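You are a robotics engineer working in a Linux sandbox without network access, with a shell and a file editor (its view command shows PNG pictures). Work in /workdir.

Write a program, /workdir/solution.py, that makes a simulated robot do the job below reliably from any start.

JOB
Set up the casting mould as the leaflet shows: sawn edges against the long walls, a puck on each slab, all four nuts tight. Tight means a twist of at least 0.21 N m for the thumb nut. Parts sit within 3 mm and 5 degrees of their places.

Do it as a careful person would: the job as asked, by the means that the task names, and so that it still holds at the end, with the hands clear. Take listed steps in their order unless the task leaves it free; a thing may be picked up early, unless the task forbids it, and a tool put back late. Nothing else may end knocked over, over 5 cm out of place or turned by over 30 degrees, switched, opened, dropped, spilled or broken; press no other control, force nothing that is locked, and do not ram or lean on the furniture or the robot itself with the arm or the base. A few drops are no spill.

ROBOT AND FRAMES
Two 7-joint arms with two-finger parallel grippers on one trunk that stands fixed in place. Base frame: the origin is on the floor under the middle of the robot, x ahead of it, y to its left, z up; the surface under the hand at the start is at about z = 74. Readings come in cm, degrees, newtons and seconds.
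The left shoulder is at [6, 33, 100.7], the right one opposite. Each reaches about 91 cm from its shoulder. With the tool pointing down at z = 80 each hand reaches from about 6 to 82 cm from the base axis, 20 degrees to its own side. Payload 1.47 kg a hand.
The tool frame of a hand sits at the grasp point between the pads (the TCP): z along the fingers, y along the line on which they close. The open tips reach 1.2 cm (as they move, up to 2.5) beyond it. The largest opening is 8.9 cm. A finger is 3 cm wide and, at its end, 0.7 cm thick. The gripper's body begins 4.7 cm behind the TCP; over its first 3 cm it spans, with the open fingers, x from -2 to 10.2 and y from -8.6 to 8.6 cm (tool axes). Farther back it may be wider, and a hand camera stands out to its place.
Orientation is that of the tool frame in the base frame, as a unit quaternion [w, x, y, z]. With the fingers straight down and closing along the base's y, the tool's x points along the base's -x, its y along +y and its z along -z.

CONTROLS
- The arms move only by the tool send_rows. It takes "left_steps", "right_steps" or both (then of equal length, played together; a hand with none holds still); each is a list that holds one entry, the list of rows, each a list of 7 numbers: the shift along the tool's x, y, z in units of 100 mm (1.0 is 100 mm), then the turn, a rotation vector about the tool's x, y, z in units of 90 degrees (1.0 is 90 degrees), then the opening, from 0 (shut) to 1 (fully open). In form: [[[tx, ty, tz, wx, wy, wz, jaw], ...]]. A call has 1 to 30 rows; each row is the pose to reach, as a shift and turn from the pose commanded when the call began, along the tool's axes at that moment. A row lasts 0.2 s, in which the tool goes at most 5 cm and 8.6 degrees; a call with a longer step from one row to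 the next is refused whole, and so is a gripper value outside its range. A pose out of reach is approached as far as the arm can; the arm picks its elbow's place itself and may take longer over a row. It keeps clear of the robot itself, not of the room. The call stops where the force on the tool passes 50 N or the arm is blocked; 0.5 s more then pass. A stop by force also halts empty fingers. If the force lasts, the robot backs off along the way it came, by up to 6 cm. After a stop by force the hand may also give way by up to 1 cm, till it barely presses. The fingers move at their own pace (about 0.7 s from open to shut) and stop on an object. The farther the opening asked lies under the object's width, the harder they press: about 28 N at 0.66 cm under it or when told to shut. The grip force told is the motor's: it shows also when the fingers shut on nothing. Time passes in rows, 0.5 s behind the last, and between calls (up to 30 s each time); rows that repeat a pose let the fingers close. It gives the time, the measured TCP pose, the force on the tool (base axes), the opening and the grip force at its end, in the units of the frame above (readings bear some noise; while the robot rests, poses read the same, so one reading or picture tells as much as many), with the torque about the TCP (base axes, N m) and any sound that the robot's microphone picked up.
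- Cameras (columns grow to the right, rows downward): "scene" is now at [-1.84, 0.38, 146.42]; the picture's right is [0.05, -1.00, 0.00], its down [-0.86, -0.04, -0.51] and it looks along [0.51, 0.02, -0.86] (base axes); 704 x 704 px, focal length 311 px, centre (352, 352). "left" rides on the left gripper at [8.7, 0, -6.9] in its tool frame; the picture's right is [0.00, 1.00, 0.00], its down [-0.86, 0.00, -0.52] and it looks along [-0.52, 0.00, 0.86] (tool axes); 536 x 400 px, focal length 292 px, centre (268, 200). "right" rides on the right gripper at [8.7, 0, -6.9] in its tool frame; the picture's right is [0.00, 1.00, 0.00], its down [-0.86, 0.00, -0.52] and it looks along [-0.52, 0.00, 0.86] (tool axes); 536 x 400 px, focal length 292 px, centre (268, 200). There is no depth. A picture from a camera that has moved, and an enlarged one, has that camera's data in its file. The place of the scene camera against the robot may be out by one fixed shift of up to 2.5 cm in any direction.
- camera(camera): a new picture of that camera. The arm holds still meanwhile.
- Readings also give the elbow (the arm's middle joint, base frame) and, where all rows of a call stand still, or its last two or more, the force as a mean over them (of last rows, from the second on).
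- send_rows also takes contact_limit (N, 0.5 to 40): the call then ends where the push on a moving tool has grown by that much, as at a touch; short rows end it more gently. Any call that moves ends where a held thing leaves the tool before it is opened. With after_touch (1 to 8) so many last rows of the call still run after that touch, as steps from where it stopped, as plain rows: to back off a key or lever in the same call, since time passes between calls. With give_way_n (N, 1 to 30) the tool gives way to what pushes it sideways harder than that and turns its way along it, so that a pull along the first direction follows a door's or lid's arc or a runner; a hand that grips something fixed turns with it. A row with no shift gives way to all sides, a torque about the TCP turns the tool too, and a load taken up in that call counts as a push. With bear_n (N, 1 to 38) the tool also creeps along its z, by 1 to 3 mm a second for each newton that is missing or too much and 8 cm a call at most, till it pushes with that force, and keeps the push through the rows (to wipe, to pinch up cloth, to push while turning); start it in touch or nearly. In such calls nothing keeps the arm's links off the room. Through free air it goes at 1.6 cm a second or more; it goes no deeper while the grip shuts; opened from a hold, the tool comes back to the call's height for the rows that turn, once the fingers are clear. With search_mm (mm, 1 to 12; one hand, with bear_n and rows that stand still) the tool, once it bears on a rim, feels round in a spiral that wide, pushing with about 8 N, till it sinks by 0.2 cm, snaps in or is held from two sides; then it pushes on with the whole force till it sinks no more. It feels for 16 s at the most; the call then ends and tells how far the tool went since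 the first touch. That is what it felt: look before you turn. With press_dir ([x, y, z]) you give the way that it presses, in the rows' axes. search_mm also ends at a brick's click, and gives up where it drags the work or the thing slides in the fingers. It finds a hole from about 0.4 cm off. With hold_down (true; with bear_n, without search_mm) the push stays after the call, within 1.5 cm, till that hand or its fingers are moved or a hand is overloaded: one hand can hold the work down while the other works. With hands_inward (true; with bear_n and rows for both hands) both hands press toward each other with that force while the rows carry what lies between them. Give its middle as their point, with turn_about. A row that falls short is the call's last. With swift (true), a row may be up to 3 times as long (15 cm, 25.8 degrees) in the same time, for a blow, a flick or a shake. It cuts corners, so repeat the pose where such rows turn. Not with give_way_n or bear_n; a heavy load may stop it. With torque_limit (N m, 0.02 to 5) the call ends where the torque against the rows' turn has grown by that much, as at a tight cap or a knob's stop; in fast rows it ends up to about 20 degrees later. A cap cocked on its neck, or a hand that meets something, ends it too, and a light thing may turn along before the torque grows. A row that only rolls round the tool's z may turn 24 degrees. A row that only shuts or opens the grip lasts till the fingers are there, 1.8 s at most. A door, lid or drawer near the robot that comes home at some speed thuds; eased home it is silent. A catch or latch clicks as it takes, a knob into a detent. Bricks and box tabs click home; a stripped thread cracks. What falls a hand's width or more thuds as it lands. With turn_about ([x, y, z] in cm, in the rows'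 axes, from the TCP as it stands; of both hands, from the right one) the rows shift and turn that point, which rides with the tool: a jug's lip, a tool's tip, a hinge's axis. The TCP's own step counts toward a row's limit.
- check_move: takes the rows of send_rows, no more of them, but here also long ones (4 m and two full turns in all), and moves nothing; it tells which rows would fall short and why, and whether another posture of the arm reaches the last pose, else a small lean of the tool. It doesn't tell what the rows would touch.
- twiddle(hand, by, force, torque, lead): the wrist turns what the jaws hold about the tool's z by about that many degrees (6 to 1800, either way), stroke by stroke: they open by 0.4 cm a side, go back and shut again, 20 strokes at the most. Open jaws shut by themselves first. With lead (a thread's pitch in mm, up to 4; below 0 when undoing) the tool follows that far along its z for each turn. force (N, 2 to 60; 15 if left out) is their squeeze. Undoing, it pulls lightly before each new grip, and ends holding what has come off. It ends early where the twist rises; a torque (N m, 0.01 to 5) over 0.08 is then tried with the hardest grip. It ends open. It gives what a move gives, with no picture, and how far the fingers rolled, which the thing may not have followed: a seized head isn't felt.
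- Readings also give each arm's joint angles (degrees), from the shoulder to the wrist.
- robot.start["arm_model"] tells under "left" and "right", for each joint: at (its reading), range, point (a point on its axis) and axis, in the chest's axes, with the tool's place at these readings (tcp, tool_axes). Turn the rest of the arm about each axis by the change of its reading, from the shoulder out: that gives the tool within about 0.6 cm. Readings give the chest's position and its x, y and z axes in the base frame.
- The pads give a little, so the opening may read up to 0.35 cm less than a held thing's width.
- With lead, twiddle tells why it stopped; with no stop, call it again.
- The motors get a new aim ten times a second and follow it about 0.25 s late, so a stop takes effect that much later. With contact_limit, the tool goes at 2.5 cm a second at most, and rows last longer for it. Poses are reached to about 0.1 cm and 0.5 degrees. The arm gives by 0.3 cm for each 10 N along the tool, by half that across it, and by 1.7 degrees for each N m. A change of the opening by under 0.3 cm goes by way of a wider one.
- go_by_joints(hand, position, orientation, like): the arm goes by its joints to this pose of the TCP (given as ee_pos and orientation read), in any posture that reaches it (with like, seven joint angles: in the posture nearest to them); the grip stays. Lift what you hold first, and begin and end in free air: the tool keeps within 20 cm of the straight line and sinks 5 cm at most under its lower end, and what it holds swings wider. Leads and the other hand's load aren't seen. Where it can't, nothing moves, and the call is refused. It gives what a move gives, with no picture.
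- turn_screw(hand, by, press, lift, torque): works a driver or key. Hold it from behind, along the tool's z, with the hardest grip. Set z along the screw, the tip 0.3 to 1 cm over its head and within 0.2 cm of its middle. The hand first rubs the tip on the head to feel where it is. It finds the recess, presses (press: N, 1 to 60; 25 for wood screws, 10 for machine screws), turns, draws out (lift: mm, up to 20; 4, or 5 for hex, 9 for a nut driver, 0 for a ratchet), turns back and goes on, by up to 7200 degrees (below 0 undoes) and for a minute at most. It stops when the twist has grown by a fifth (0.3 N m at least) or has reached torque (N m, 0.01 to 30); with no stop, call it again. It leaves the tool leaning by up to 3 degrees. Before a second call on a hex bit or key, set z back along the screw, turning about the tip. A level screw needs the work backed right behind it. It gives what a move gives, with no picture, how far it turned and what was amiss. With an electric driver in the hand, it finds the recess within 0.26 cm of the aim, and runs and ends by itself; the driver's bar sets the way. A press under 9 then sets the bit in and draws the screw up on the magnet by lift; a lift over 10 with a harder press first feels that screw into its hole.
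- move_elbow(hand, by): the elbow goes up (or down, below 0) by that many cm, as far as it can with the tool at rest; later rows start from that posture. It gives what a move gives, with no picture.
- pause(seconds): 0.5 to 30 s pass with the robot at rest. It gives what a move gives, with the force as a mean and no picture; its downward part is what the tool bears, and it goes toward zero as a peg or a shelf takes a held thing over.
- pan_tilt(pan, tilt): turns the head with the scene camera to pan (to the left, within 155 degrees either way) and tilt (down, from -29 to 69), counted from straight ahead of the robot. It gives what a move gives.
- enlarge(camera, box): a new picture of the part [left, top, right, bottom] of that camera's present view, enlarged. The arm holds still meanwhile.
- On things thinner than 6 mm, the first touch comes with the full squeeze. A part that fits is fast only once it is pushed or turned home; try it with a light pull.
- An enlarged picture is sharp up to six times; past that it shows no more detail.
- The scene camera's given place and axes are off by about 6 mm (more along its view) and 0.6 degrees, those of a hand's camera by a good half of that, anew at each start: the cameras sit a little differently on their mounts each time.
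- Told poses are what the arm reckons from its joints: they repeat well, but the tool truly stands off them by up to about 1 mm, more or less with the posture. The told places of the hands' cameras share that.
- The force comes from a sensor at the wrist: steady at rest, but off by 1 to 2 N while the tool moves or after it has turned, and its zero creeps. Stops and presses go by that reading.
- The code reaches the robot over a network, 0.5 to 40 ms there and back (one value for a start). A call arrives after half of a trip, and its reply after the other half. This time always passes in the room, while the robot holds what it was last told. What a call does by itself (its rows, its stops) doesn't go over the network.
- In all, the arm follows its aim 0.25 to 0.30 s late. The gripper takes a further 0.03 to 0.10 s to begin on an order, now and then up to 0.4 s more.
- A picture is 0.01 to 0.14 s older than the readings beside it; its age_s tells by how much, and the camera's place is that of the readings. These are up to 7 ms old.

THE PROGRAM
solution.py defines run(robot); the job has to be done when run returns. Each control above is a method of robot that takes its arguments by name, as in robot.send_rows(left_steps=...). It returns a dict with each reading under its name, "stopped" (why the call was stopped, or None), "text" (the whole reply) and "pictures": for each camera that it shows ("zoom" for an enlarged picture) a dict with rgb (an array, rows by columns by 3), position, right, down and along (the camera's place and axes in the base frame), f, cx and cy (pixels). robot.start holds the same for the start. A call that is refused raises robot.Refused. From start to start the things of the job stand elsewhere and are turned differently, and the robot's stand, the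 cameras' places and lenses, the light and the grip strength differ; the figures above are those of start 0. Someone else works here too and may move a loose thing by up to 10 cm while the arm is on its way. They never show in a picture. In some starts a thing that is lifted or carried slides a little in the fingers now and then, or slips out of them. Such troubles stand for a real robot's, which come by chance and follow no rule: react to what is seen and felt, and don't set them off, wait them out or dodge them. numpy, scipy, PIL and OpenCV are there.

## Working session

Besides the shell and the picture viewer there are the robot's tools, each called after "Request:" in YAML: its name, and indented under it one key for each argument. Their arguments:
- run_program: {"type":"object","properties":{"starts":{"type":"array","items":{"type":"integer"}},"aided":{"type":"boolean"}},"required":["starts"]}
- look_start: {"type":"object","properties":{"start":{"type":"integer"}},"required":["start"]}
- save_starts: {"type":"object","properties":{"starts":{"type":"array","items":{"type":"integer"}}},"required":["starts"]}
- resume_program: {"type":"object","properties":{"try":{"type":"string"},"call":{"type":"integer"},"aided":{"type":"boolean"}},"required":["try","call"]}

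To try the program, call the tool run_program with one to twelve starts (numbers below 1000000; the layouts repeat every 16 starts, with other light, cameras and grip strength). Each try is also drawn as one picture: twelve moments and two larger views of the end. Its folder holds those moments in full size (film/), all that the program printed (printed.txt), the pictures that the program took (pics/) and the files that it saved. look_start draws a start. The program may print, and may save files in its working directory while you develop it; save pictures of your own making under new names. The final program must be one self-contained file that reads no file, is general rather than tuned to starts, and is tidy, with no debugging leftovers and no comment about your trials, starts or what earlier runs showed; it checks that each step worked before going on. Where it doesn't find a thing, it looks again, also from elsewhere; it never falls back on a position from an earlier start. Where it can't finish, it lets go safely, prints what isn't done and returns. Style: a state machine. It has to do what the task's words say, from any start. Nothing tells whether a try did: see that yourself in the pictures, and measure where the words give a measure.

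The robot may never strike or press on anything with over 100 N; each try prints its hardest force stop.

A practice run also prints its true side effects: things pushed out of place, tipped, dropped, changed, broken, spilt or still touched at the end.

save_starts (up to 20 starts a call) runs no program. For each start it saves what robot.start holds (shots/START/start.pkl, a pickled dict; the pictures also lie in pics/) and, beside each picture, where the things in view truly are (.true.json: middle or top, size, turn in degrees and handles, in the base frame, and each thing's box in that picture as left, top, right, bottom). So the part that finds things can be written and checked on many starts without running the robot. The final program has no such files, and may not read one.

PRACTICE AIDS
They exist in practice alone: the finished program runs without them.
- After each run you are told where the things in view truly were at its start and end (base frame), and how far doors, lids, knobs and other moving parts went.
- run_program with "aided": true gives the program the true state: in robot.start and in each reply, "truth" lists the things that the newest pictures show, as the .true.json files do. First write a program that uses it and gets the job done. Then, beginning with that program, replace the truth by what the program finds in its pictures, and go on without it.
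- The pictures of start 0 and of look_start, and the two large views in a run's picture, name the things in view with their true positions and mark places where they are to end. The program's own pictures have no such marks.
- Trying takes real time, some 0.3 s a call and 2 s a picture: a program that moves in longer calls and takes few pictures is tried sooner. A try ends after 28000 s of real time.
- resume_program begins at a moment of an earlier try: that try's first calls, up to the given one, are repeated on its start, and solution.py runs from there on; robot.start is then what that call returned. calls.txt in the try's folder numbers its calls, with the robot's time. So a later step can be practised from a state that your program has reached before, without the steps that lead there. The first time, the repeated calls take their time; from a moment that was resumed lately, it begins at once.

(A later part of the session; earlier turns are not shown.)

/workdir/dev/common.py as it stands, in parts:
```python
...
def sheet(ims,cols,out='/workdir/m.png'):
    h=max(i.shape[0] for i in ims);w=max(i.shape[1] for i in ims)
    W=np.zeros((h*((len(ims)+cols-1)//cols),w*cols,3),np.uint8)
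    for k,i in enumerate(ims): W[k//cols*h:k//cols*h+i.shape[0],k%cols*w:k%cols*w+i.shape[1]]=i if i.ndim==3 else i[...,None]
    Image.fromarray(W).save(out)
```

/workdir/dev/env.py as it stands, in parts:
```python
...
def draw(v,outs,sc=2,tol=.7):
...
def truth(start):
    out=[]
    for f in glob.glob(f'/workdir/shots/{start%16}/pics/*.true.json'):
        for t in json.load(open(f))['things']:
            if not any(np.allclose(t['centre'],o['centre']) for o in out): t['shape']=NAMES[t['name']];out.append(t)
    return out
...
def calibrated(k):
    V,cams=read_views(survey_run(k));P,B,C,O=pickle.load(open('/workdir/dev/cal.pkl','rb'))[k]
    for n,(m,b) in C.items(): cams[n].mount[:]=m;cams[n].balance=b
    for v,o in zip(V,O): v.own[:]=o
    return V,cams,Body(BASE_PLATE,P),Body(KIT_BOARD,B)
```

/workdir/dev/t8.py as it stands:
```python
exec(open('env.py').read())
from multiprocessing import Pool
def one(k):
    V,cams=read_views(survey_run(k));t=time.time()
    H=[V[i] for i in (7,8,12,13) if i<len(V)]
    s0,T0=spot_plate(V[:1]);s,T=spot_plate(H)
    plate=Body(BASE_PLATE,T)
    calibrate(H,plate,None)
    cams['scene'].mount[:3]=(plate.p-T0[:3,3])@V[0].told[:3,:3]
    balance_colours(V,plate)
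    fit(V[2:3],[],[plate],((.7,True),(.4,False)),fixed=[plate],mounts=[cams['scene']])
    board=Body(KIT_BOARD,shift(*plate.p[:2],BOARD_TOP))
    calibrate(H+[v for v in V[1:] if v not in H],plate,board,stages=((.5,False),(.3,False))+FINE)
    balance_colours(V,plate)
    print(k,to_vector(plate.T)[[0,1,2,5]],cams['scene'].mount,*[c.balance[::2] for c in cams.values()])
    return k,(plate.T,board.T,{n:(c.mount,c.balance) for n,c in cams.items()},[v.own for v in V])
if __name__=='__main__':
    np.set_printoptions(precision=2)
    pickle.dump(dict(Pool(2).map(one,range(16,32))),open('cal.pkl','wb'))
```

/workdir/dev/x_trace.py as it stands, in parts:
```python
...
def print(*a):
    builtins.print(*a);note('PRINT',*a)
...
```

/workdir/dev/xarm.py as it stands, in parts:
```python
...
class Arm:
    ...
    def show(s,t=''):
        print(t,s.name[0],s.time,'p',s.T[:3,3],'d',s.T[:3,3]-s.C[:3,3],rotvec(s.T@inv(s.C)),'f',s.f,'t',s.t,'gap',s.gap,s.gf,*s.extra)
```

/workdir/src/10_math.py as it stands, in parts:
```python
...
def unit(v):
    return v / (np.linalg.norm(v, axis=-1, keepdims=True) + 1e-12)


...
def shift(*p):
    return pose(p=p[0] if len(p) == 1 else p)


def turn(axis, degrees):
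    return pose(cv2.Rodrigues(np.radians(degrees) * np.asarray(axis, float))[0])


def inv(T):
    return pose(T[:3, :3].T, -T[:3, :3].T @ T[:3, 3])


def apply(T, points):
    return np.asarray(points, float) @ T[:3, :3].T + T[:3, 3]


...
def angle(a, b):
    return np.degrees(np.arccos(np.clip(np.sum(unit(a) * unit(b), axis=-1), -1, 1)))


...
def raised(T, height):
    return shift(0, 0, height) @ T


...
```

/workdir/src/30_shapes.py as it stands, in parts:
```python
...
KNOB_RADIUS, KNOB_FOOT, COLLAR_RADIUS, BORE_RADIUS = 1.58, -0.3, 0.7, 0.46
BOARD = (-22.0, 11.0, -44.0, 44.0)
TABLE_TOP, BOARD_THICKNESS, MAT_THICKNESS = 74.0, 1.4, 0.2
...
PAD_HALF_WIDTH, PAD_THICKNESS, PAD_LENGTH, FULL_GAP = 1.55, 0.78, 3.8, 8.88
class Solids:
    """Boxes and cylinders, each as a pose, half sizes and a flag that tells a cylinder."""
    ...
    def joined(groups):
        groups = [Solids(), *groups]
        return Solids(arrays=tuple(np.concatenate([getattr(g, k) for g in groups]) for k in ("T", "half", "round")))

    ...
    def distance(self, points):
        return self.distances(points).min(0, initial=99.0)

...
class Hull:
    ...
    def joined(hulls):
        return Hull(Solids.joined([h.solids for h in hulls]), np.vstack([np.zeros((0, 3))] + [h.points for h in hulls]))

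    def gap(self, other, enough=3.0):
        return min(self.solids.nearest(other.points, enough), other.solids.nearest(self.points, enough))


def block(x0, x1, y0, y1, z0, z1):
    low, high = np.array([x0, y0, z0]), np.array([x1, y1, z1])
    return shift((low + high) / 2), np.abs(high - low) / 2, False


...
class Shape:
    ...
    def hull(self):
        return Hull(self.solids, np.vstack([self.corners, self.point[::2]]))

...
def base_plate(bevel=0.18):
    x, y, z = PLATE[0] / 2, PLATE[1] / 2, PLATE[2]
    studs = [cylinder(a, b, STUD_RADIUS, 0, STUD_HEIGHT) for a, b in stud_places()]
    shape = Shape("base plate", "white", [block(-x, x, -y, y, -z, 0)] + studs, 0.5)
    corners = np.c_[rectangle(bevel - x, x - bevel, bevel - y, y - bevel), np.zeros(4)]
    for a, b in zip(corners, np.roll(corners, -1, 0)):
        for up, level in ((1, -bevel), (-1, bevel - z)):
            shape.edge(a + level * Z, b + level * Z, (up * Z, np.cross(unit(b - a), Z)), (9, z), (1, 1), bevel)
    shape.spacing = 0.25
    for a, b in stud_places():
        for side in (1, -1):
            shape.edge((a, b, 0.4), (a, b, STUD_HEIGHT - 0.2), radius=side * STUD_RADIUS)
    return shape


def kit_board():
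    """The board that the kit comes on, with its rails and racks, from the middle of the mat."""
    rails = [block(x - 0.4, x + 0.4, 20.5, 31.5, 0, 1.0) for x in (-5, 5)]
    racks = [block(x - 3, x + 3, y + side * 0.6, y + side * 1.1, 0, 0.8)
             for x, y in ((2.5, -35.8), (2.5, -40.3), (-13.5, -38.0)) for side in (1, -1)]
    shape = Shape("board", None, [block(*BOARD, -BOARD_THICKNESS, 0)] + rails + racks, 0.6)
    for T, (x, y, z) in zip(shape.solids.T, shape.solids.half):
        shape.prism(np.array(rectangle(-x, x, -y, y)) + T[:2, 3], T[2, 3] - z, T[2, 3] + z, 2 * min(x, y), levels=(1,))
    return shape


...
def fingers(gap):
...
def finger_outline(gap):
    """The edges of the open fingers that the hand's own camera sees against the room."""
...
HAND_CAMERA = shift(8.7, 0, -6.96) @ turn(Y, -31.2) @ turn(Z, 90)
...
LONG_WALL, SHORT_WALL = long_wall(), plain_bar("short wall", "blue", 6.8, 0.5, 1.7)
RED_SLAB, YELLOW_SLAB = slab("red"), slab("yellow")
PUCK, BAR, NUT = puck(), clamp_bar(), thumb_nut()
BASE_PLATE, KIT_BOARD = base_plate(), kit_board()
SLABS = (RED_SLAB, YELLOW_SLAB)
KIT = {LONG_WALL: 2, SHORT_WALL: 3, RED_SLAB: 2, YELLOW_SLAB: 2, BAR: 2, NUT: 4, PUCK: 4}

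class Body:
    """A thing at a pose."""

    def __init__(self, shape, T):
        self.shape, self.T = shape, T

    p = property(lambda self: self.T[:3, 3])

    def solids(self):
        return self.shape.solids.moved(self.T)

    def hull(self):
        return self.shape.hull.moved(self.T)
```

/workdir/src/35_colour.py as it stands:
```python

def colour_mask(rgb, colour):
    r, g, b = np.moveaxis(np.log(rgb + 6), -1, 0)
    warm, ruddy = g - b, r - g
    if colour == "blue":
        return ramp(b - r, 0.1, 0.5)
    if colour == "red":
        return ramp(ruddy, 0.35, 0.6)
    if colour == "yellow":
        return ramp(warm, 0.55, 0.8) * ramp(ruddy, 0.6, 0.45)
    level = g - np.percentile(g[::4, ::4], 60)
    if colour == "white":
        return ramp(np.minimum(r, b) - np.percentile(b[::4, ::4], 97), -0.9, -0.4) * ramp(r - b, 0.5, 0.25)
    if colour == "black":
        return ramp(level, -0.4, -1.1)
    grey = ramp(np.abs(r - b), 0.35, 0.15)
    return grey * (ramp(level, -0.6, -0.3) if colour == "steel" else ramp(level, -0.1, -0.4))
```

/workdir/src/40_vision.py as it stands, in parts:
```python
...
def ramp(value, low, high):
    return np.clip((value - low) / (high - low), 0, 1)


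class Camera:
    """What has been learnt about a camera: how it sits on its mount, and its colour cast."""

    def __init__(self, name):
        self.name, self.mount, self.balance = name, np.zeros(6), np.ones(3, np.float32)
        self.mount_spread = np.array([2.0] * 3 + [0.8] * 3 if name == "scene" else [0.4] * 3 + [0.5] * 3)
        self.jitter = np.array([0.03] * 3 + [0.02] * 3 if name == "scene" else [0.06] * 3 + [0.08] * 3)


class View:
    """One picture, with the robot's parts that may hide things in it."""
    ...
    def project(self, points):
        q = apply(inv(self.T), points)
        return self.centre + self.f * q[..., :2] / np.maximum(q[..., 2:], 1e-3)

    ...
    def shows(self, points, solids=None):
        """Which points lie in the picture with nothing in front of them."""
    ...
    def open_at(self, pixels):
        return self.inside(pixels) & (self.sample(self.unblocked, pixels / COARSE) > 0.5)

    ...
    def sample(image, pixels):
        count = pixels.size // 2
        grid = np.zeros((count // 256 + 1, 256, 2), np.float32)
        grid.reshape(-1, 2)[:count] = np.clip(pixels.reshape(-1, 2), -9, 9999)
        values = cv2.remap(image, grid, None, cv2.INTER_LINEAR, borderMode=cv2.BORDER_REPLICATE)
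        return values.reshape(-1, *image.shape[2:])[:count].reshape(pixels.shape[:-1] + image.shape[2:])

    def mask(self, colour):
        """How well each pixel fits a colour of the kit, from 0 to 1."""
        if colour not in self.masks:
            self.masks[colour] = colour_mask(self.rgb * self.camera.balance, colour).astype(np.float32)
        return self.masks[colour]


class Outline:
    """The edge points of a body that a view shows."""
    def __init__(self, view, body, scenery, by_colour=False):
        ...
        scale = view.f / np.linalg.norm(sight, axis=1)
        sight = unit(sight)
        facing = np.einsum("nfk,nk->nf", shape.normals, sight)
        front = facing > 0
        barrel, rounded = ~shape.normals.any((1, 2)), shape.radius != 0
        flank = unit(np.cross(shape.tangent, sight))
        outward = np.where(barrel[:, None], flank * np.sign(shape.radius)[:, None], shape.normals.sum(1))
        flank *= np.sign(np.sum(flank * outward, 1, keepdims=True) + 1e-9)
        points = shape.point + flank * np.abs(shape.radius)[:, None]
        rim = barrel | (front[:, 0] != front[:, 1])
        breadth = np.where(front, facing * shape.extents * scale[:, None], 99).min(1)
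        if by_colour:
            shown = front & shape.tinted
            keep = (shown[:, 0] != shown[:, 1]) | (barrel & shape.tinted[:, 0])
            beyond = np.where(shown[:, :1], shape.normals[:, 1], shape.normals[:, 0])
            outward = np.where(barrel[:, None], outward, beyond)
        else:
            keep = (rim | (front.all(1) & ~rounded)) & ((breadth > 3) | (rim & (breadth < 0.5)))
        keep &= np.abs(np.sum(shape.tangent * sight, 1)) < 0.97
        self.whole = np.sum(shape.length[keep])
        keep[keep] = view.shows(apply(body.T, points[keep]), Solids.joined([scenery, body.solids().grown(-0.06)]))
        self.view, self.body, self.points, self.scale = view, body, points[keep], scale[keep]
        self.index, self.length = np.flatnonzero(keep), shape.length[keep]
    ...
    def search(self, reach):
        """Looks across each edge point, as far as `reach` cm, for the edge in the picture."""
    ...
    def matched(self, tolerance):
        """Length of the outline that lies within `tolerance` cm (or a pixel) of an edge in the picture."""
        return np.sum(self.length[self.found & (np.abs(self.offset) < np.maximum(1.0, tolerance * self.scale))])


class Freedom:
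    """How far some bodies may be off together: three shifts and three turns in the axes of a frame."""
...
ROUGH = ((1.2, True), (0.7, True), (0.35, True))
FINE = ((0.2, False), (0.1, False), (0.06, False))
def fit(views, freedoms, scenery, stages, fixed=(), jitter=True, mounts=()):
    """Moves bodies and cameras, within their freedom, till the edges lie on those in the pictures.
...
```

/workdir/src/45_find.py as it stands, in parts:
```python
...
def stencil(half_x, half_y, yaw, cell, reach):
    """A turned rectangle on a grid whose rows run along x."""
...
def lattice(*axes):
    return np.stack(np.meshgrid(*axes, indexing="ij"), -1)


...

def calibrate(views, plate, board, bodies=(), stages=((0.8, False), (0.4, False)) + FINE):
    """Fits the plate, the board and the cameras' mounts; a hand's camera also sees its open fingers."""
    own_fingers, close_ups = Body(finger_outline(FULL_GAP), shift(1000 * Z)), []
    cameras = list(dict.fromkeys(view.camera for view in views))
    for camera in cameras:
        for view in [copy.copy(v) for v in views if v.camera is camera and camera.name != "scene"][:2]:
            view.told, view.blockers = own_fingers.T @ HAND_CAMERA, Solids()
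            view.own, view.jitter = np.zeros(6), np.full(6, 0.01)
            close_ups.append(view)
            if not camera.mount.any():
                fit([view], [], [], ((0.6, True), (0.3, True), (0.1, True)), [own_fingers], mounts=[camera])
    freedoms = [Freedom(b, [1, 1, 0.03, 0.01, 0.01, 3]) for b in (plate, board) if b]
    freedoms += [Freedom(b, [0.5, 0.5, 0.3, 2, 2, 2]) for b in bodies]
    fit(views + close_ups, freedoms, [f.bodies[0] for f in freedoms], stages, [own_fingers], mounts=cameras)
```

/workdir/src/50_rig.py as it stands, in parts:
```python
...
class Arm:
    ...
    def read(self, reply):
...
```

```bash
cd /workdir; rm src/35_colour.py; python3 - <<'E'
s=open('src/40_vision.py').read()
s=s.replace('''class Camera:''','''def colour_mask(rgb, colour):
    """How well each pixel fits a colour of the kit, from 0 to 1."""
    r, g, b = np.moveaxis(np.log(rgb + 6), -1, 0)
    ruddy, warm = r - g, g - b
    if colour == "blue":
        return ramp(b - r, 0.15, 0.4)
    if colour == "red":
        return ramp(ruddy - 0.15 * warm, 0.25, 0.45)
    if colour == "scarlet":
        return ramp(ruddy - 0.6 * warm, 0.62, 0.78)
    if colour == "yellow":
        return ramp(warm, 0.38, 0.6) * ramp(ruddy, 0.55, 0.43)
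    level, grey = g - np.percentile(g[::4, ::4], 60), ramp(np.abs(r - b), 0.3, 0.12)
    if colour == "white":
        return grey * ramp(level, -0.15, 0.2)
    if colour == "steel":
        return grey * ramp(level, -0.75, -0.45)
    if colour == "black":
        return ramp(level, -0.4, -1.1)
    return np.maximum(grey * ramp(level, -0.1, -0.35), ramp(level, -0.8, -1.3) * ramp(np.abs(r - b - 0.2), 0.6, 0.45))


class Camera:''')
s=s.replace('''        """How well each pixel fits a colour of the kit, from 0 to 1."""
        if colour not''','''        if colour not''')
s=s.replace('''        points = shape.point + flank * np.abs(shape.radius)[:, None]
        rim = barrel | (front[:, 0] != front[:, 1])
''','''        rim = barrel | (front[:, 0] != front[:, 1])
        points = shape.point + np.where(rim[:, None], flank, unit(outward)) * np.abs(shape.radius)[:, None]
''')
s+='''

def agreement(views, body, scenery):
    """The share of a body's edges that the views bear out (0 to 1), and how many outlines' worth they show."""
    others = Solids.joined([b.solids() for b in scenery if b is not body])
    shares = []
    for by_colour, tolerance in ((True, 0.15), (False, 0.07)):
        outlines = [Outline(v, body, others, by_colour).search(1.5 * tolerance) for v in views]
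        shown = sum(o.length.sum() for o in outlines)
        shares.append(sum(o.matched(tolerance) for o in outlines) / (shown + 0.5))
    return np.mean(shares), sum(o.length.sum() / (o.whole + 1e-6) for o in outlines)
'''
open('src/40_vision.py','w').write(s)
s=open('src/30_shapes.py').read()
s=s.replace("(9, z), (1, 1), bevel)","(9, z), (1, 0), bevel)")
s=s.replace('''class Body:''','''def ways_to_lie(shape):
    """The orientations in which a shape can rest, the usual ones first."""
    if shape.round:
        sideways = [turn(Z, a) @ turn(X, 65 if shape is NUT else 80) for a in range(0, 360, 45)]
        return [np.eye(4), *sideways] + [turn(X, 180)] * (shape is NUT)
    if shape in SLABS:
        return [turn(Z, a) @ turn(X, roll) for roll in (0, 180, 90, -90) for a in (0, 180)]
    return [turn(X, roll) for roll in ((0, 180, 90, -90) if shape is LONG_WALL else (0, 90, 40, -40))]


class Body:''')
open('src/30_shapes.py','w').write(s)
open('src/45_find.py','a').write('''

def silhouettes(view, bodies):
    """An image that holds, for each pixel, the number of the last of the bodies to cover it (0: none)."""
    image, eye = np.zeros(view.size[::-1], np.float32), inv(view.T)
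    for number, body in enumerate(bodies, 1):
        corners = apply(body.T, body.shape.corners[:8] if body.shape is BASE_PLATE else body.shape.corners)
        if apply(eye, corners)[:, 2].min() > 0.5:
            outline = cv2.convexHull(view.project(corners).round().astype(np.int32))
            cv2.fillConvexPoly(image, outline, number)
            cv2.polylines(image, [outline], True, number, 3)
    return image


def evidence(view, shape, scenery):
    """Two images: where the view shows the shape's colour, and how much each pixel tells."""
    known = sorted((b for b in scenery if b.shape.colour), key=lambda b: (b.shape is not BASE_PLATE, b.p[2]))
    cover, shown = silhouettes(view, known), view.mask(shape.colour).copy()
    weight = np.ones_like(shown)
    for number, body in enumerate(known, 1):
        here = cover == number
        if shape is NUT and body.shape is RED_SLAB:
            shown[here] = view.mask("scarlet")[here]
        elif body.shape.colour == shape.colour or (shape is BAR and body.shape is BASE_PLATE):
            weight[here] = 0
        elif body.shape is not BASE_PLATE:
            weight[here] = np.maximum(shown[here], 0.3)
    return np.dstack([shown * weight, weight])


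def likely_places(views, shape, scenery, area, count):
    """Poses (the long axis along x) at which the views agree on something of the shape's colour and size."""
    cell = 0.4
    (x0, y0), (x1, y1), top = area
    grid = lattice(np.arange(x0, x1, cell), np.arange(y0, y1, cell), np.arange(TABLE_TOP + 0.5, top, 0.6))
    votes = np.zeros(grid.shape[:3] + (2,), np.float32)
    for view in views:
        pixels = view.project(grid)
        votes += View.sample(evidence(view, shape, scenery), pixels) * view.open_at(pixels)[..., None]
    filled = ramp(votes[..., 0] / (votes[..., 1] + 0.3), 0.4, 0.85)
    candidates = filled > 0
    filled[candidates] *= Solids.joined([b.solids() for b in scenery]).distance(grid[candidates]) > 0.3
    plan = filled.max(2)
    half_x, half_y = shape.half[0], np.mean(shape.half[1:]) if shape is SHORT_WALL else 0.9 * shape.half[1]
    yaws = [0] if shape.round else np.arange(0, 180, 40 / half_x)
    scores = []
    for yaw in yaws:
        inner, outer = (stencil(half_x + m, half_y + m, yaw, cell, half_x + 2) for m in (-0.15, 0.9))
        scores.append(cv2.filter2D(plan, -1, inner / inner.sum() - 0.4 * (outer - inner) / np.sum(outer - inner),
                                   borderType=cv2.BORDER_CONSTANT))
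    scores, places = np.array(scores), []
    while len(places) < count and scores.max() > 0.12:
        k, i, j = np.unravel_index(scores.argmax(), scores.shape)
        T = shift(*grid[i, j, 0, :2], 0) @ turn(Z, yaws[k])
        x, y, _ = np.moveaxis(apply(inv(T), grid[:, :, 0]), -1, 0)
        inside = (np.abs(x) < half_x + 0.3) & (np.abs(y) < half_y + 0.5)
        scores[:, inside] = 0
        mass = filled[inside] ** 4
        if mass.sum() > 0.01:
            heights = mass @ grid[0, 0, :, 2] / (mass.sum(1) + 1e-6)
            along, weight = x[inside], mass.sum(1)
            level = np.average(heights, weights=weight)
            slope = np.sum(weight * along * (heights - level)) / np.sum(weight * (along ** 2 + 2))
            places.append(raised(T, level) @ turn(Y, 0 if shape.round else -np.degrees(np.arctan(slope))))
    return places


def loose(body, scale=1.0):
    """The freedom of a thing that may lie any way."""
    turns = [30, 30, 0.01] if body.shape.round else [20, 10, 10]
    return Freedom(body, scale * np.array([1.5, 1.5, 1.5, *turns]), body.T)


def best_views(views, body, scenery, count=5):
    """The views that show the most of a body."""
    others = Solids.joined([b.solids() for b in scenery if b is not body])
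    points = apply(body.T, body.shape.point[::5]) + 0.3 * Z
    worth = [v.shows(points, others).mean() * (v.f / np.linalg.norm(v.T[:3, 3] - body.p)) ** 0.3 for v in views]
    return [views[k] for k in np.argsort(worth)[::-1][:count] if worth[k] > 0.3]


def identify(views, shape, place, scenery):
    """Tries each way in which the shape may lie at a place. Returns the best score and body."""
    scenery = [b for b in scenery if b.solids().distance(place[None, :3, 3])[0] < shape.half[0] + 8]
    views, best = best_views(views, Body(shape, place), scenery), (0.0, None)
    for number, way in enumerate(ways_to_lie(shape) if views else ()):
        if best[0] > SURE and number % (1 if len(shape.flips) == 4 or shape.round else 2) == 0:
            break
        body = Body(shape, place @ way)
        fit(views, [loose(body)], scenery, ROUGH, jitter=False)
        fit(views, [loose(body, 0.5)], scenery, FINE, jitter=False)
        best = max(best, (agreement(views, body, scenery)[0], body), key=lambda pair: pair[0])
    return best


SURE, LIKELY = 0.8, 0.5


def find(views, shape, scenery, area, count):
    """Up to `count` more things of a shape, within an area given as two corners and a top."""
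    found = []
    for place in likely_places(views, shape, scenery, area, count + 3):
        if sum(score > SURE - 0.1 for score, _ in found) >= count:
            break
        score, body = identify(views, shape, place, scenery + [b for _, b in found])
        if score > LIKELY and all(body.hull().gap(b.hull()) > -0.4 for b in scenery):
            found = [(s, b) for s, b in found if s >= score or body.hull().gap(b.hull()) > -0.01]
            if all(np.linalg.norm(body.p - b.p) > 0.8 and body.hull().gap(b.hull()) > -0.4 for _, b in found):
                found.append((score, body))
    found.sort(key=lambda pair: -pair[0])
    for score, body in found:
        body.score = score
    return [body for _, body in found[:count]]
''')
E
cd dev; export OMP_NUM_THREADS=1 OPENBLAS_NUM_THREADS=1; python3 t8.py | sort | cut -c1-70
cat > t12.py <<'E'
exec(open('env.py').read())
from multiprocessing import Pool
def one(k):
    V,cams,plate,board=calibrated(k);V=V[1:4]+V[5:];sc=[plate,board];t=time.time();out=[]
    area=(plate.p[:2]+[-28,-56],plate.p[:2]+[16,64],79.5)
    for s,n in KIT.items():
        F=find(V,s,sc,area,n);sc+=F
        T=[x for x in truth(k) if x['shape'] is s];o=[]
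        for b in F:
            d=min([np.linalg.norm(b.p-x['centre']) for x in T]+[9]);x=min(T,key=lambda x:np.linalg.norm(b.p-x['centre']))
            tl=angle(b.T[:3,2],Z);tt=x['tilt']
            if s not in(NUT,)+SLABS: tl=min(tl,180-tl);tt=min(tt,180-tt)
            o.append(f'{100*b.score:.0f}'+(f'(t{tl:.0f})' if d>2 and s is NUT else f'[d{d:.2f} t{tl:.0f}/{tt}]' if d>.2 or abs(tl-tt)>4 else ''))
        out.append(s.name[:2]+' '+' '.join(o)+' MISSING'*(n-len(F)))
    print(k,f'{time.time()-t:.0f}s',' | '.join(out),flush=True)
    return k,[(b.shape.name,b.T) for b in sc]
if __name__=='__main__':
    K=[int(a) for a in sys.argv[1:]] or range(16,32)
    R=dict(Pool(2).map(one,K))
    if len(K)==16: pickle.dump(R,open('found.pkl','wb'))
E
python3 t12.py | sort
```

```text
16 [50.82 -2.88 77.17  0.35] [ 0.76  1.24  1.08  0.46 -0.16 -0.52] [1.
17 [75.96  6.87 77.1  -0.05] [-1.33  1.17  1.57  0.06 -0.02  0.03] [0.
18 [71.01  7.05 77.23  0.  ] [ 0.36  1.67  0.51 -0.12  0.07  0.1 ] [1.
19 [76.01  7.   77.12  0.01] [ 1.12  0.49  1.06  0.26  0.56 -0.3 ] [1.
20 [70.95  7.07 77.11  0.02] [-0.12  1.03 -0.66 -0.65  0.26  0.27] [0.
21 [71.   -3.   77.13 -0.04] [ 0.24  1.26 -0.62  0.39 -0.11 -0.07] [0.
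22 [75.97  2.11 77.18  0.06] [-0.65  1.63 -0.39  0.05 -0.24 -0.27] [0.
23 [70.99 -2.95 77.14  0.  ] [ 0.66 -0.09  1.35 -0.04  0.26 -0.02] [1.
24 [75.97  7.   77.11 -0.  ] [-1.24  0.72  1.03  0.27  0.62 -0.11] [0.
25 [75.98 -3.07 77.16 -0.06] [-0.97  1.2   2.29 -0.38  0.13 -0.09] [1.
26 [70.99 -8.09 77.16 -0.07] [-1.09  0.79  1.16  0.16  0.11  0.36] [0.
27 [70.96  2.   77.12 -0.01] [ 0.68  2.21  0.59 -0.43  0.28  0.38] [1.
28 [65.97 -7.94 77.12 -0.01] [-0.91  1.02  2.31  0.41  0.89 -0.01] [0.
29 [66.04 12.09 77.12  0.11] [-0.7   0.47  1.26 -0.1  -0.14 -0.15] [1.
30 [65.97 -2.93 77.15 -0.04] [-1.39  1.59  0.15 -0.25  0.34  0.83] [0.
31 [75.98 -2.97 77.13 -0.02] [-1.43  1.11  1.95  0.08 -0.45  0.06] [1.
16 31s lo 84[d0.81 t4/6] MISSING | sh 92[d0.26 t8/9] 52[d9.00 t62/0] MISSING | re 88 78 | ye 78 MISSING | cl 54[d1.58 t2/0] 54[d1.44 t2/0] | th 66(t1) 54(t91) 54[d1.16 t2/0] MISSING | pu 68 MISSING MISSING MISSING
17 23s lo  MISSING MISSING | sh 62[d9.00 t76/0] MISSING MISSING | re 89 84 | ye 90 71 | cl  MISSING MISSING | th 82(t0) 76(t1) 68(t53) 66[d0.07 t4/0] | pu 92 88 73 51[d0.13 t18/0]
18 30s lo 71[d0.37 t11/11] 64[d0.23 t0/0] | sh 87 81 MISSING | re 84 66 | ye 81 69 | cl 81 75 | th 83(t1) 79 78(t69) 75(t1) | pu 84 56[d0.14 t67/45] MISSING MISSING
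19 13s lo 90[d0.39 t1/0] 70 | sh 93 91 75 | re 90 89 | ye 90 88 | cl 99 97 | th 95(t1) 93(t1) 93 80(t90) | pu 89 87 85 81
20 9s lo 93 82 | sh 91[d0.22 t6/0] 80[d0.48 t2/0] 70 | re 97 91 | ye 91 89 | cl 95 88 | th 95(t1) 94(t1) 94 79(t51) | pu 91 85 81 81
21 16s lo 71[d0.13 t84/90] 58 | sh 94 80[d0.06 t4/0] 66 | re 89 87 | ye 88 81 | cl 85[d0.27 t0/0] 76 | th 96(t1) 87(t1) 81(t90) 77 | pu 90 88 84 74
22 21s lo 62[d0.71 t76/90] 60[d0.67 t2/0] | sh 88 78 73 | re 87 75 | ye 82 60 | cl 69[d0.30 t0/0] 64 | th 83[d0.85 t58/50] 79(t2) 77(t1) 71(t1) | pu 77 70 67 66
23 14s lo 73[d0.26 t1/0] 69[d0.36 t1/0] | sh 86[d0.15 t77/82] 75[d0.06 t4/0] 73[d0.29 t89/90] | re 89 87 | ye 82 80 | cl 90 89 | th 94(t1) 91 91(t0) 90(t1) | pu 86 78 71 71[d0.10 t80/90]
24 17s lo 55 MISSING | sh 80 77[d0.11 t78/90] MISSING | re 90 88 | ye 87 85 | cl 86 85 | th 95(t1) 88 84(t1) 78(t1) | pu 79 78 72 69
25 33s lo 84[d0.50 t4/5] 72[d6.42 t4/5] | sh 73[d0.22 t6/0] 64[d0.27 t15/12] 63[d0.21 t4/0] | re 88 72 | ye 76 66 | cl 63 58 | th 95(t0) 72(t1) 69(t0) 65(t32) | pu 83 81 60[d0.22 t32/44] 51[d3.25 t67/47]
26 27s lo  MISSING MISSING | sh 85[d0.25 t9/8] MISSING MISSING | re 78 76 | ye 87 63 | cl 77 76 | th 94 86(t1) 83(t1) 79(t1) | pu 84 81 75 75
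27 19s lo 86[d0.22 t0/0] 81 | sh 92 80[d0.18 t83/90] 77 | re 90 81 | ye 87 87 | cl 94 88 | th 97(t1) 92(t1) 91 86(t0) | pu 91 85 80 73
28 17s lo 68[d0.34 t1/0] 60 | sh 84 80 70 | re 90 87 | ye 88 74 | cl 76 72 | th 92(t2) 86 84(t1) 78(t1) | pu 86 85 82 79
29 22s lo  MISSING MISSING | sh  MISSING MISSING MISSING | re 78 78 | ye 86 84 | cl 77 71[d0.20 t0/0] | th 88(t1) 78(t1) 75(t61) 64 | pu 86[d0.28 t89/90] 85 83 MISSING
30 14s lo 65[d0.38 t1/0] 58 | sh  MISSING MISSING MISSING | re 76 73 | ye 91 79 | cl 72 72 | th 92 86(t1) 85(t0) 79(t15) | pu 80[d0.19 t15/0] 80[d0.09 t13/0] 61[d0.11 t79/0] MISSING
31 15s lo 82[d0.68 t1/0] 72[d0.64 t1/0] | sh 92 86[d0.21 t6/9] 84[d0.22 t0/0] | re 90 84 | ye 85 79 | cl 69 65 | th 95(t0) 83(t0) 78(t1) 70 | pu 93 87 87 82
```

```bash
cd /workdir/dev; cat > t13.py <<'E'
exec(open('env.py').read())
ims=[]
for k,i in ((16,5),(16,10),(17,5),(29,5)):
    V,cams,plate,board=calibrated(k);v=V[i]
    B=[Body(t['shape'],shift(t['centre'])@turn(Z,t['yaw']+(90 if t['shape'] in(BAR,SHORT_WALL) else 0))) for t in truth(k) if t['tilt']==0]+[plate,board]
    o=[Outline(v,b,Solids.joined([c.solids() for c in B if c is not b])).search(.15) for b in B]
    ims+=[draw(v,o,1.7),cv2.resize((255*np.dstack([v.mask('dark'),v.mask('steel'),v.mask('blue')])).astype(np.uint8),None,fx=1.7,fy=1.7)]
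sheet([ims[i] for i in (0,1,4,7)],2)
E
python3 t13.py
```

```text
(no output)
```

View /workdir/m.png

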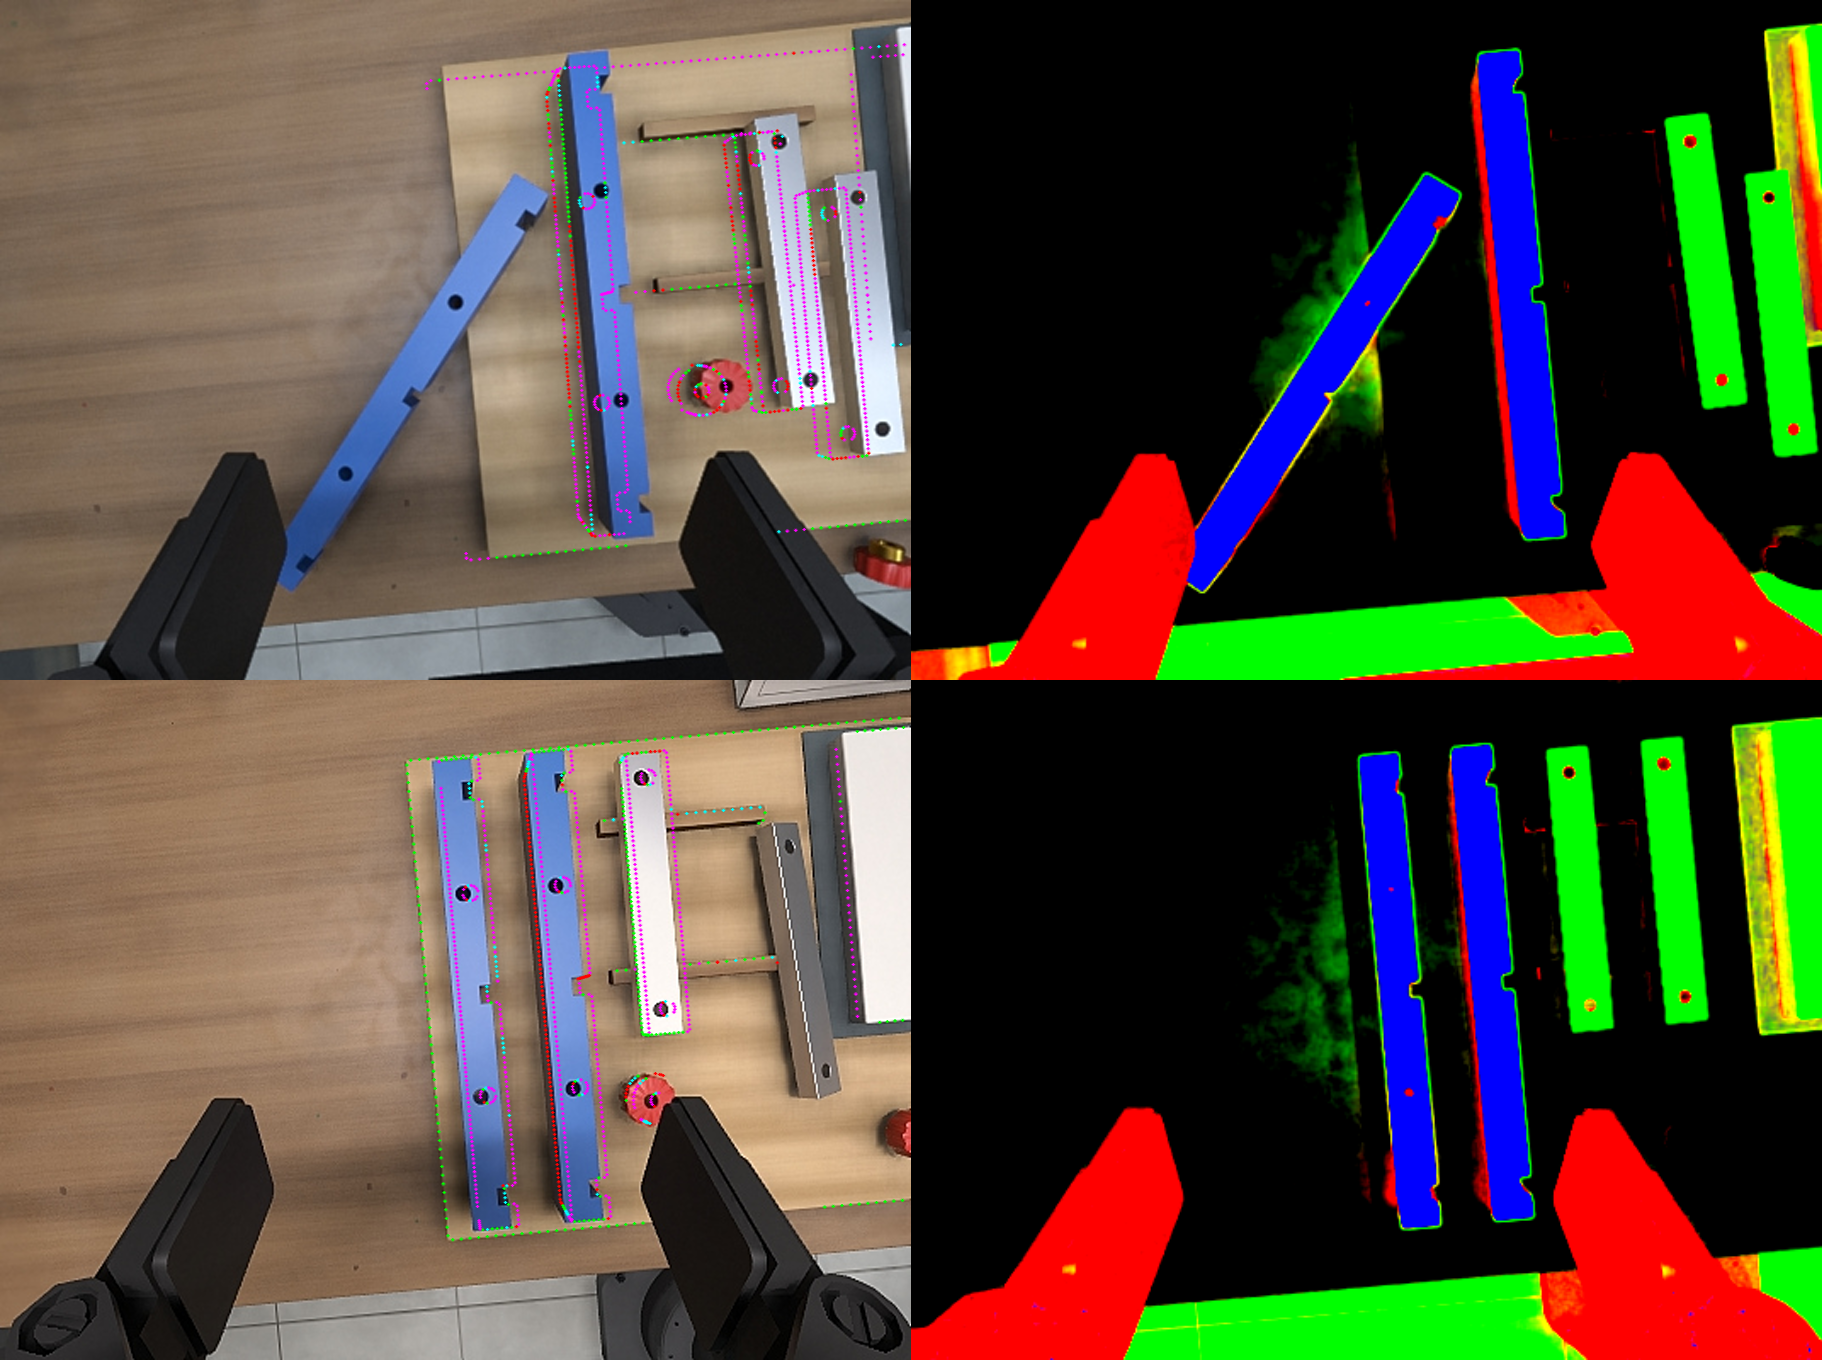

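```bash
cd /workdir; python3 - <<'E'
s=open('src/45_find.py').read()
a=s.index('def calibrate');b=s.index('def silhouettes')
s=s[:a]+'''def calibrate(views, plate, bodies=(), stages=FINE):
    """Fits the plate, the bodies and the cameras' mounts; a hand's camera also sees its open fingers."""
    own_fingers, close_ups = Body(finger_outline(FULL_GAP), shift(1000 * Z)), []
    cameras = list(dict.fromkeys(view.camera for view in views))
    for camera in cameras:
        for view in [copy.copy(v) for v in views if v.camera is camera and camera.name != "scene"][:2]:
            view.told, view.blockers = own_fingers.T @ HAND_CAMERA, Solids()
            view.own, view.jitter = np.zeros(6), np.full(6, 0.01)
            close_ups.append(view)
            if not camera.mount.any():
                fit([view], [], [], ((0.6, True), (0.3, True), (0.1, True)), [own_fingers], mounts=[camera])
    freedoms = [Freedom(plate, [1, 1, 0.01, 0.01, 0.01, 3])] + [loose(b, 0.3) for b in bodies]
    fit(views + close_ups, freedoms, [plate, *bodies], stages, [own_fingers], stages is FINE, cameras)


'''+s[b:]
open('src/45_find.py','w').write(s)
s=open('dev/t8.py').read()
s=s.replace("calibrate(H,plate,None)","calibrate(H,plate,stages=ROUGH+FINE[:1]);calibrate(H,plate)")
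s=s.replace("calibrate(H+[v for v in V[1:] if v not in H],plate,board,stages=((.5,False),(.3,False))+FINE)","calibrate(H+V[2:3],plate)")
open('dev/t8.py','w').write(s)
E
cd dev; export OMP_NUM_THREADS=1 OPENBLAS_NUM_THREADS=1; python3 t8.py | sort | cut -c1-70; cat > t14.py <<'E'
exec(open('env.py').read())
R=[]
for k in range(16,32):
    V,cams,plate,board=calibrated(k)
    n=len(KIT_BOARD.rows);r=np.full((len(V),n),np.nan)
    for j,v in enumerate(V):
        if v.camera.name=='scene': continue
        o=Outline(v,board,plate.solids()).search(.7)
        r[j,o.index[o.found]]=(o.offset/o.scale)[o.found]
    key=np.r_[0,np.cumsum(np.abs(np.diff(KIT_BOARD.tangent,axis=0)).sum(1)>.1)]
    R.append([np.nanmedian(r[:,key==q]) for q in range(key.max()+1)])
    if k in(16,17,29):
        v=V[5];p=apply(plate.T,[[-5,36,z] for z in np.arange(-2.5,2.1,.5)]);c=np.log(View.sample(v.rgb*v.camera.balance,v.project(p))+6);print(c[:,2]-c[:,0],c[:,1]-c[:,0],c[:,1],sep='\n')
np.set_printoptions(precision=2)
print(np.nanmedian(R,0).reshape(-1,4));print(np.array(R)[:,:4].T)
E
python3 t14.py 2>/dev/null
```

```text
16 [51.04 -2.89 77.15  0.09] [ 0.5   1.13  1.27  0.5   0.03 -0.31] [1.
17 [75.98  7.04 77.09  0.07] [-1.35 -0.22  1.43 -0.66 -0.11 -0.03] [0.
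20 [70.96  7.07 77.09 -0.  ] [-0.15  1.13 -0.62 -0.59  0.27  0.31] [0.
21 [71.01 -3.   77.12 -0.04] [ 0.26  1.38 -0.57  0.47 -0.12 -0.04] [0.
24 [75.99  7.01 77.1   0.06] [-1.09  0.87  0.99  0.35  0.53 -0.1 ] [0.
25 [75.98 -3.07 77.14 -0.09] [-1.02  1.48  2.42 -0.23  0.21 -0.12] [1.
28 [65.97 -7.92 77.12  0.07] [-0.89  1.22  2.34  0.52  0.87 -0.08] [0.
29 [66.08 12.13 77.11  0.09] [-0.8   0.41  1.24 -0.12 -0.14 -0.14] [1.
[-0.383 -0.353 -0.298 -0.219 -0.099 -0.024 -0.007  0.107  0.425  0.581]
[-0.168 -0.17  -0.158 -0.131 -0.091 -0.069 -0.069 -0.037  0.103  0.221]
[4.547 4.499 4.384 4.119 3.97  3.973 3.974 3.998 4.128 4.683]
[-0.304 -0.273 -0.287 -0.259 -0.192 -0.15  -0.054  0.21   0.419  0.472]
[-0.141 -0.141 -0.166 -0.169 -0.145 -0.14  -0.108  0.005  0.135  0.18 ]
[4.522 4.478 4.248 4.11  4.125 4.15  4.096 4.125 4.57  5.015]
[-0.288 -0.264 -0.239 -0.199 -0.154 -0.118  0.007  0.294  0.48   0.517]
[-0.136 -0.135 -0.132 -0.118 -0.117 -0.121 -0.102  0.023  0.153  0.199]
[4.572 4.454 4.276 4.183 4.197 4.166 4.132 4.241 4.679 5.057]
[[-0.55 -0.58 -0.05 -0.62]
 [-0.61 -0.52 -0.07 -0.62]
 [ 0.09  0.08  0.05  0.13]
 [-0.53  0.02  0.08 -0.25]
 [ 0.14  0.09  0.07  0.25]
 [-0.11 -0.39  0.13 -0.34]
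 [-0.02 -0.12  0.03  0.38]
 [-0.07  0.11   nan   nan]
 [ 0.09   nan  0.06  0.07]
 [-0.06 -0.18   nan   nan]
 [-0.09   nan  0.05  0.02]
 [-0.09 -0.08   nan   nan]
 [-0.38   nan  0.04  0.1 ]
 [-0.11 -0.01   nan   nan]
 [-0.04  0.    0.02  0.02]
 [-0.4  -0.01 -0.04  0.01]
 [ 0.08  0.1    nan  0.03]
 [-0.14 -0.05 -0.04 -0.07]]
[[-0.48 -0.64 -0.35 -0.61 -0.55 -0.59 -0.55 -0.57 -0.54 -0.64 -0.53 -0.5  -0.54  0.23   nan -0.57]
 [  nan -0.58   nan   nan   nan   nan   nan   nan   nan   nan   nan   nan   nan   nan   nan -0.58]
 [-0.03 -0.07 -0.07 -0.06 -0.08 -0.06 -0.04 -0.03 -0.06 -0.05 -0.05 -0.05 -0.05 -0.09 -0.07 -0.04]
 [  nan -0.62   nan   nan   nan   nan   nan   nan   nan   nan   nan   nan   nan   nan   nan   nan]]
```

```bash
cd /workdir; python3 - <<'E'
s=open('src/30_shapes.py').read()
s=s.replace("-44.0, 44.0)","-43.5, 43.5)").replace("block(x - 0.4, x + 0.4, 20.5, 31.5, 0, 1.0)","block(x - 0.5, x + 0.5, 20.3, 31.2, 0, 1.0)")
open('src/30_shapes.py','w').write(s)
s=open('src/40_vision.py').read()
s=s.replace('''            shown = front & shape.tinted
            keep = (shown[:, 0] != shown[:, 1]) | (barrel & shape.tinted[:, 0])
''','''            shown = (facing > 0.1) & shape.tinted
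            mirroring = (shown & (facing < 0.35) & (facing * shape.extents > 0.3)).any(1) & (shape.colour == "blue")
            keep = ((shown[:, 0] != shown[:, 1]) & ~mirroring) | (barrel & shape.tinted[:, 0])
''')
open('src/40_vision.py','w').write(s)
E
cd dev; export OMP_NUM_THREADS=1 OPENBLAS_NUM_THREADS=1 PYTHONUNBUFFERED=1; python3 t8.py | sort | cut -c1-68 | grep '^\(18\|19\|22\|23\|26\|27\|30\|31\)';python3 t12.py | sort
```

```text
18 [70.97  7.01 77.12  0.04] [ 0.42  1.84  0.57 -0.09  0.07  0.03] [
19 [76.01  7.01 77.09  0.03] [ 1.11  0.66  1.1   0.34  0.56 -0.3 ] [
22 [75.96  2.1  77.14  0.11] [-0.5   0.22 -0.31 -0.66 -0.27 -0.3 ] [
23 [71.   -2.99 77.14 -0.01] [ 0.61  0.28  1.51  0.18  0.31 -0.02] [
26 [71.02 -8.05 77.14 -0.05] [-1.15  0.89  1.21  0.22  0.11  0.34] [
27 [70.96  2.01 77.13 -0.04] [ 0.63  2.35  0.62 -0.34  0.3   0.41] [
30 [65.96 -2.95 77.09 -0.08] [-1.55  1.99  0.4  -0.03  0.44  0.87] [
31 [75.98 -2.98 77.12  0.02] [-1.39  1.36  2.01  0.22 -0.45  0.07] [
16 26s lo 89 70 | sh 92[d0.28 t8/9] 86[d0.28 t0/0] 74[d0.20 t83/90] | re 87 74 | ye 75 71 | cl 80 75 | th 76(t1) 74(t90) 71 53(t37) | pu 77 70 64 55[d0.38 t3/0]
17 23s lo 89 87 | sh 89 81 74 | re 81 77 | ye 83 78[d0.23 t1/0] | cl 94 77 | th 81 75(t2) 71(t52) 69(t1) | pu 83 74 69[d0.09 t5/0] 66[d0.09 t6/0]
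18 15s lo 97 85 | sh 87[d0.27 t90/90] 78[d0.39 t3/0] 75[d0.67 t3/0] | re 84 79 | ye 81 77 | cl 90[d0.21 t1/0] 86 | th 90(t1) 89(t0) 82 75(t69) | pu 86 79 71 MISSING
19 22s lo 96[d0.36 t0/0] 87[d0.22 t0/0] | sh 89 83 64 | re 87 76 | ye 86 77 | cl 89 88[d0.20 t0/0] | th 94(t1) 94(t1) 84 76(t91) | pu 92 88 83 72
20 20s lo 95 87 | sh 92[d0.18 t6/0] 76[d0.38 t12/13] 67[d0.54 t2/0] | re 93[d0.20 t1/0] 89 | ye 90 MISSING | cl 97 87 | th 97 93(t1) 85(t1) 76(t51) | pu 96[d0.22 t3/0] 95 85 85
21 11s lo 96 88 | sh 86[d0.20 t1/0] 76[d0.23 t4/0] 75[d0.17 t89/83] | re 90 87 | ye 86 79 | cl 95 90 | th 98(t1) 96(t1) 87(t90) 83 | pu 90 88 88 78
22 20s lo 90 79 | sh 82[d0.24 t89/90] 81[d0.27 t11/9] 75 | re 80 79 | ye 82 61[d0.28 t1/0] | cl 92 90 | th 86(t1) 78[d1.52 t55/50] 76(t2) 76(t2) | pu 70[d0.29 t4/0] 70[d0.28 t4/0] 64[d0.28 t16/0] 59[d0.23 t11/0]
23 14s lo 91 85 | sh 81[d0.08 t78/82] 79 72[d0.33 t89/90] | re 86 84 | ye 80 73 | cl 93 91 | th 94(t1) 93(t0) 92 91(t0) | pu 83 83 75 69[d0.15 t78/90]
24 17s lo 87 86 | sh 86[d0.22 t1/0] 84 79[d0.25 t1/0] | re 89 85 | ye 86 82 | cl 97 92 | th 93 93(t2) 90(t1) 82(t1) | pu 83 79 76 68
25 18s lo 99 84 | sh 79[d0.23 t6/0] 78[d0.22 t0/0] 70 | re 87 83 | ye 82 75 | cl 90 90 | th 95(t1) 93(t0) 90(t1) 63 | pu 86 84 74 72
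26 10s lo 91 79[d0.17 t8/0] | sh 80[d0.21 t10/8] 79[d0.33 t9/10] 78 | re 87 86 | ye 87 84 | cl 93 86 | th 91 89(t1) 89(t1) 89(t1) | pu 93 89 87 79
27 18s lo 79 74 | sh 90[d0.41 t4/0] 77[d0.11 t84/90] 72[d0.33 t1/0] | re 85 76 | ye 82 80 | cl 80 79 | th 93 81(t1) 80(t1) 80(t1) | pu 89 84 76 76
28 15s lo 92 86 | sh 83 77 75 | re 91 86 | ye 86 77 | cl 89 88 | th 84(t0) 83(t0) 82 76(t1) | pu 91 87 77 68
29 10s lo 88 87 | sh 99[d0.38 t8/9] 92 88 | re 81 77 | ye 89 84 | cl 96 95 | th 97(t1) 93(t1) 88 80(t61) | pu 86[d0.33 t89/90] 82 MISSING MISSING
30 17s lo 91 85 | sh 95[d0.84 t83/82] MISSING MISSING | re 77 MISSING | ye 90[d0.24 t0/0] 82 | cl 92 90 | th 94 89(t0) 82(t1) 77(t16) | pu 86 80[d0.20 t8/0] 80 MISSING
31 11s lo 97 94[d0.21 t0/0] | sh 91 87 82[d0.22 t6/9] | re 89 82 | ye 84 83 | cl 93 87 | th 91(t0) 87(t1) 83(t1) 73 | pu 89 88 81 75
```

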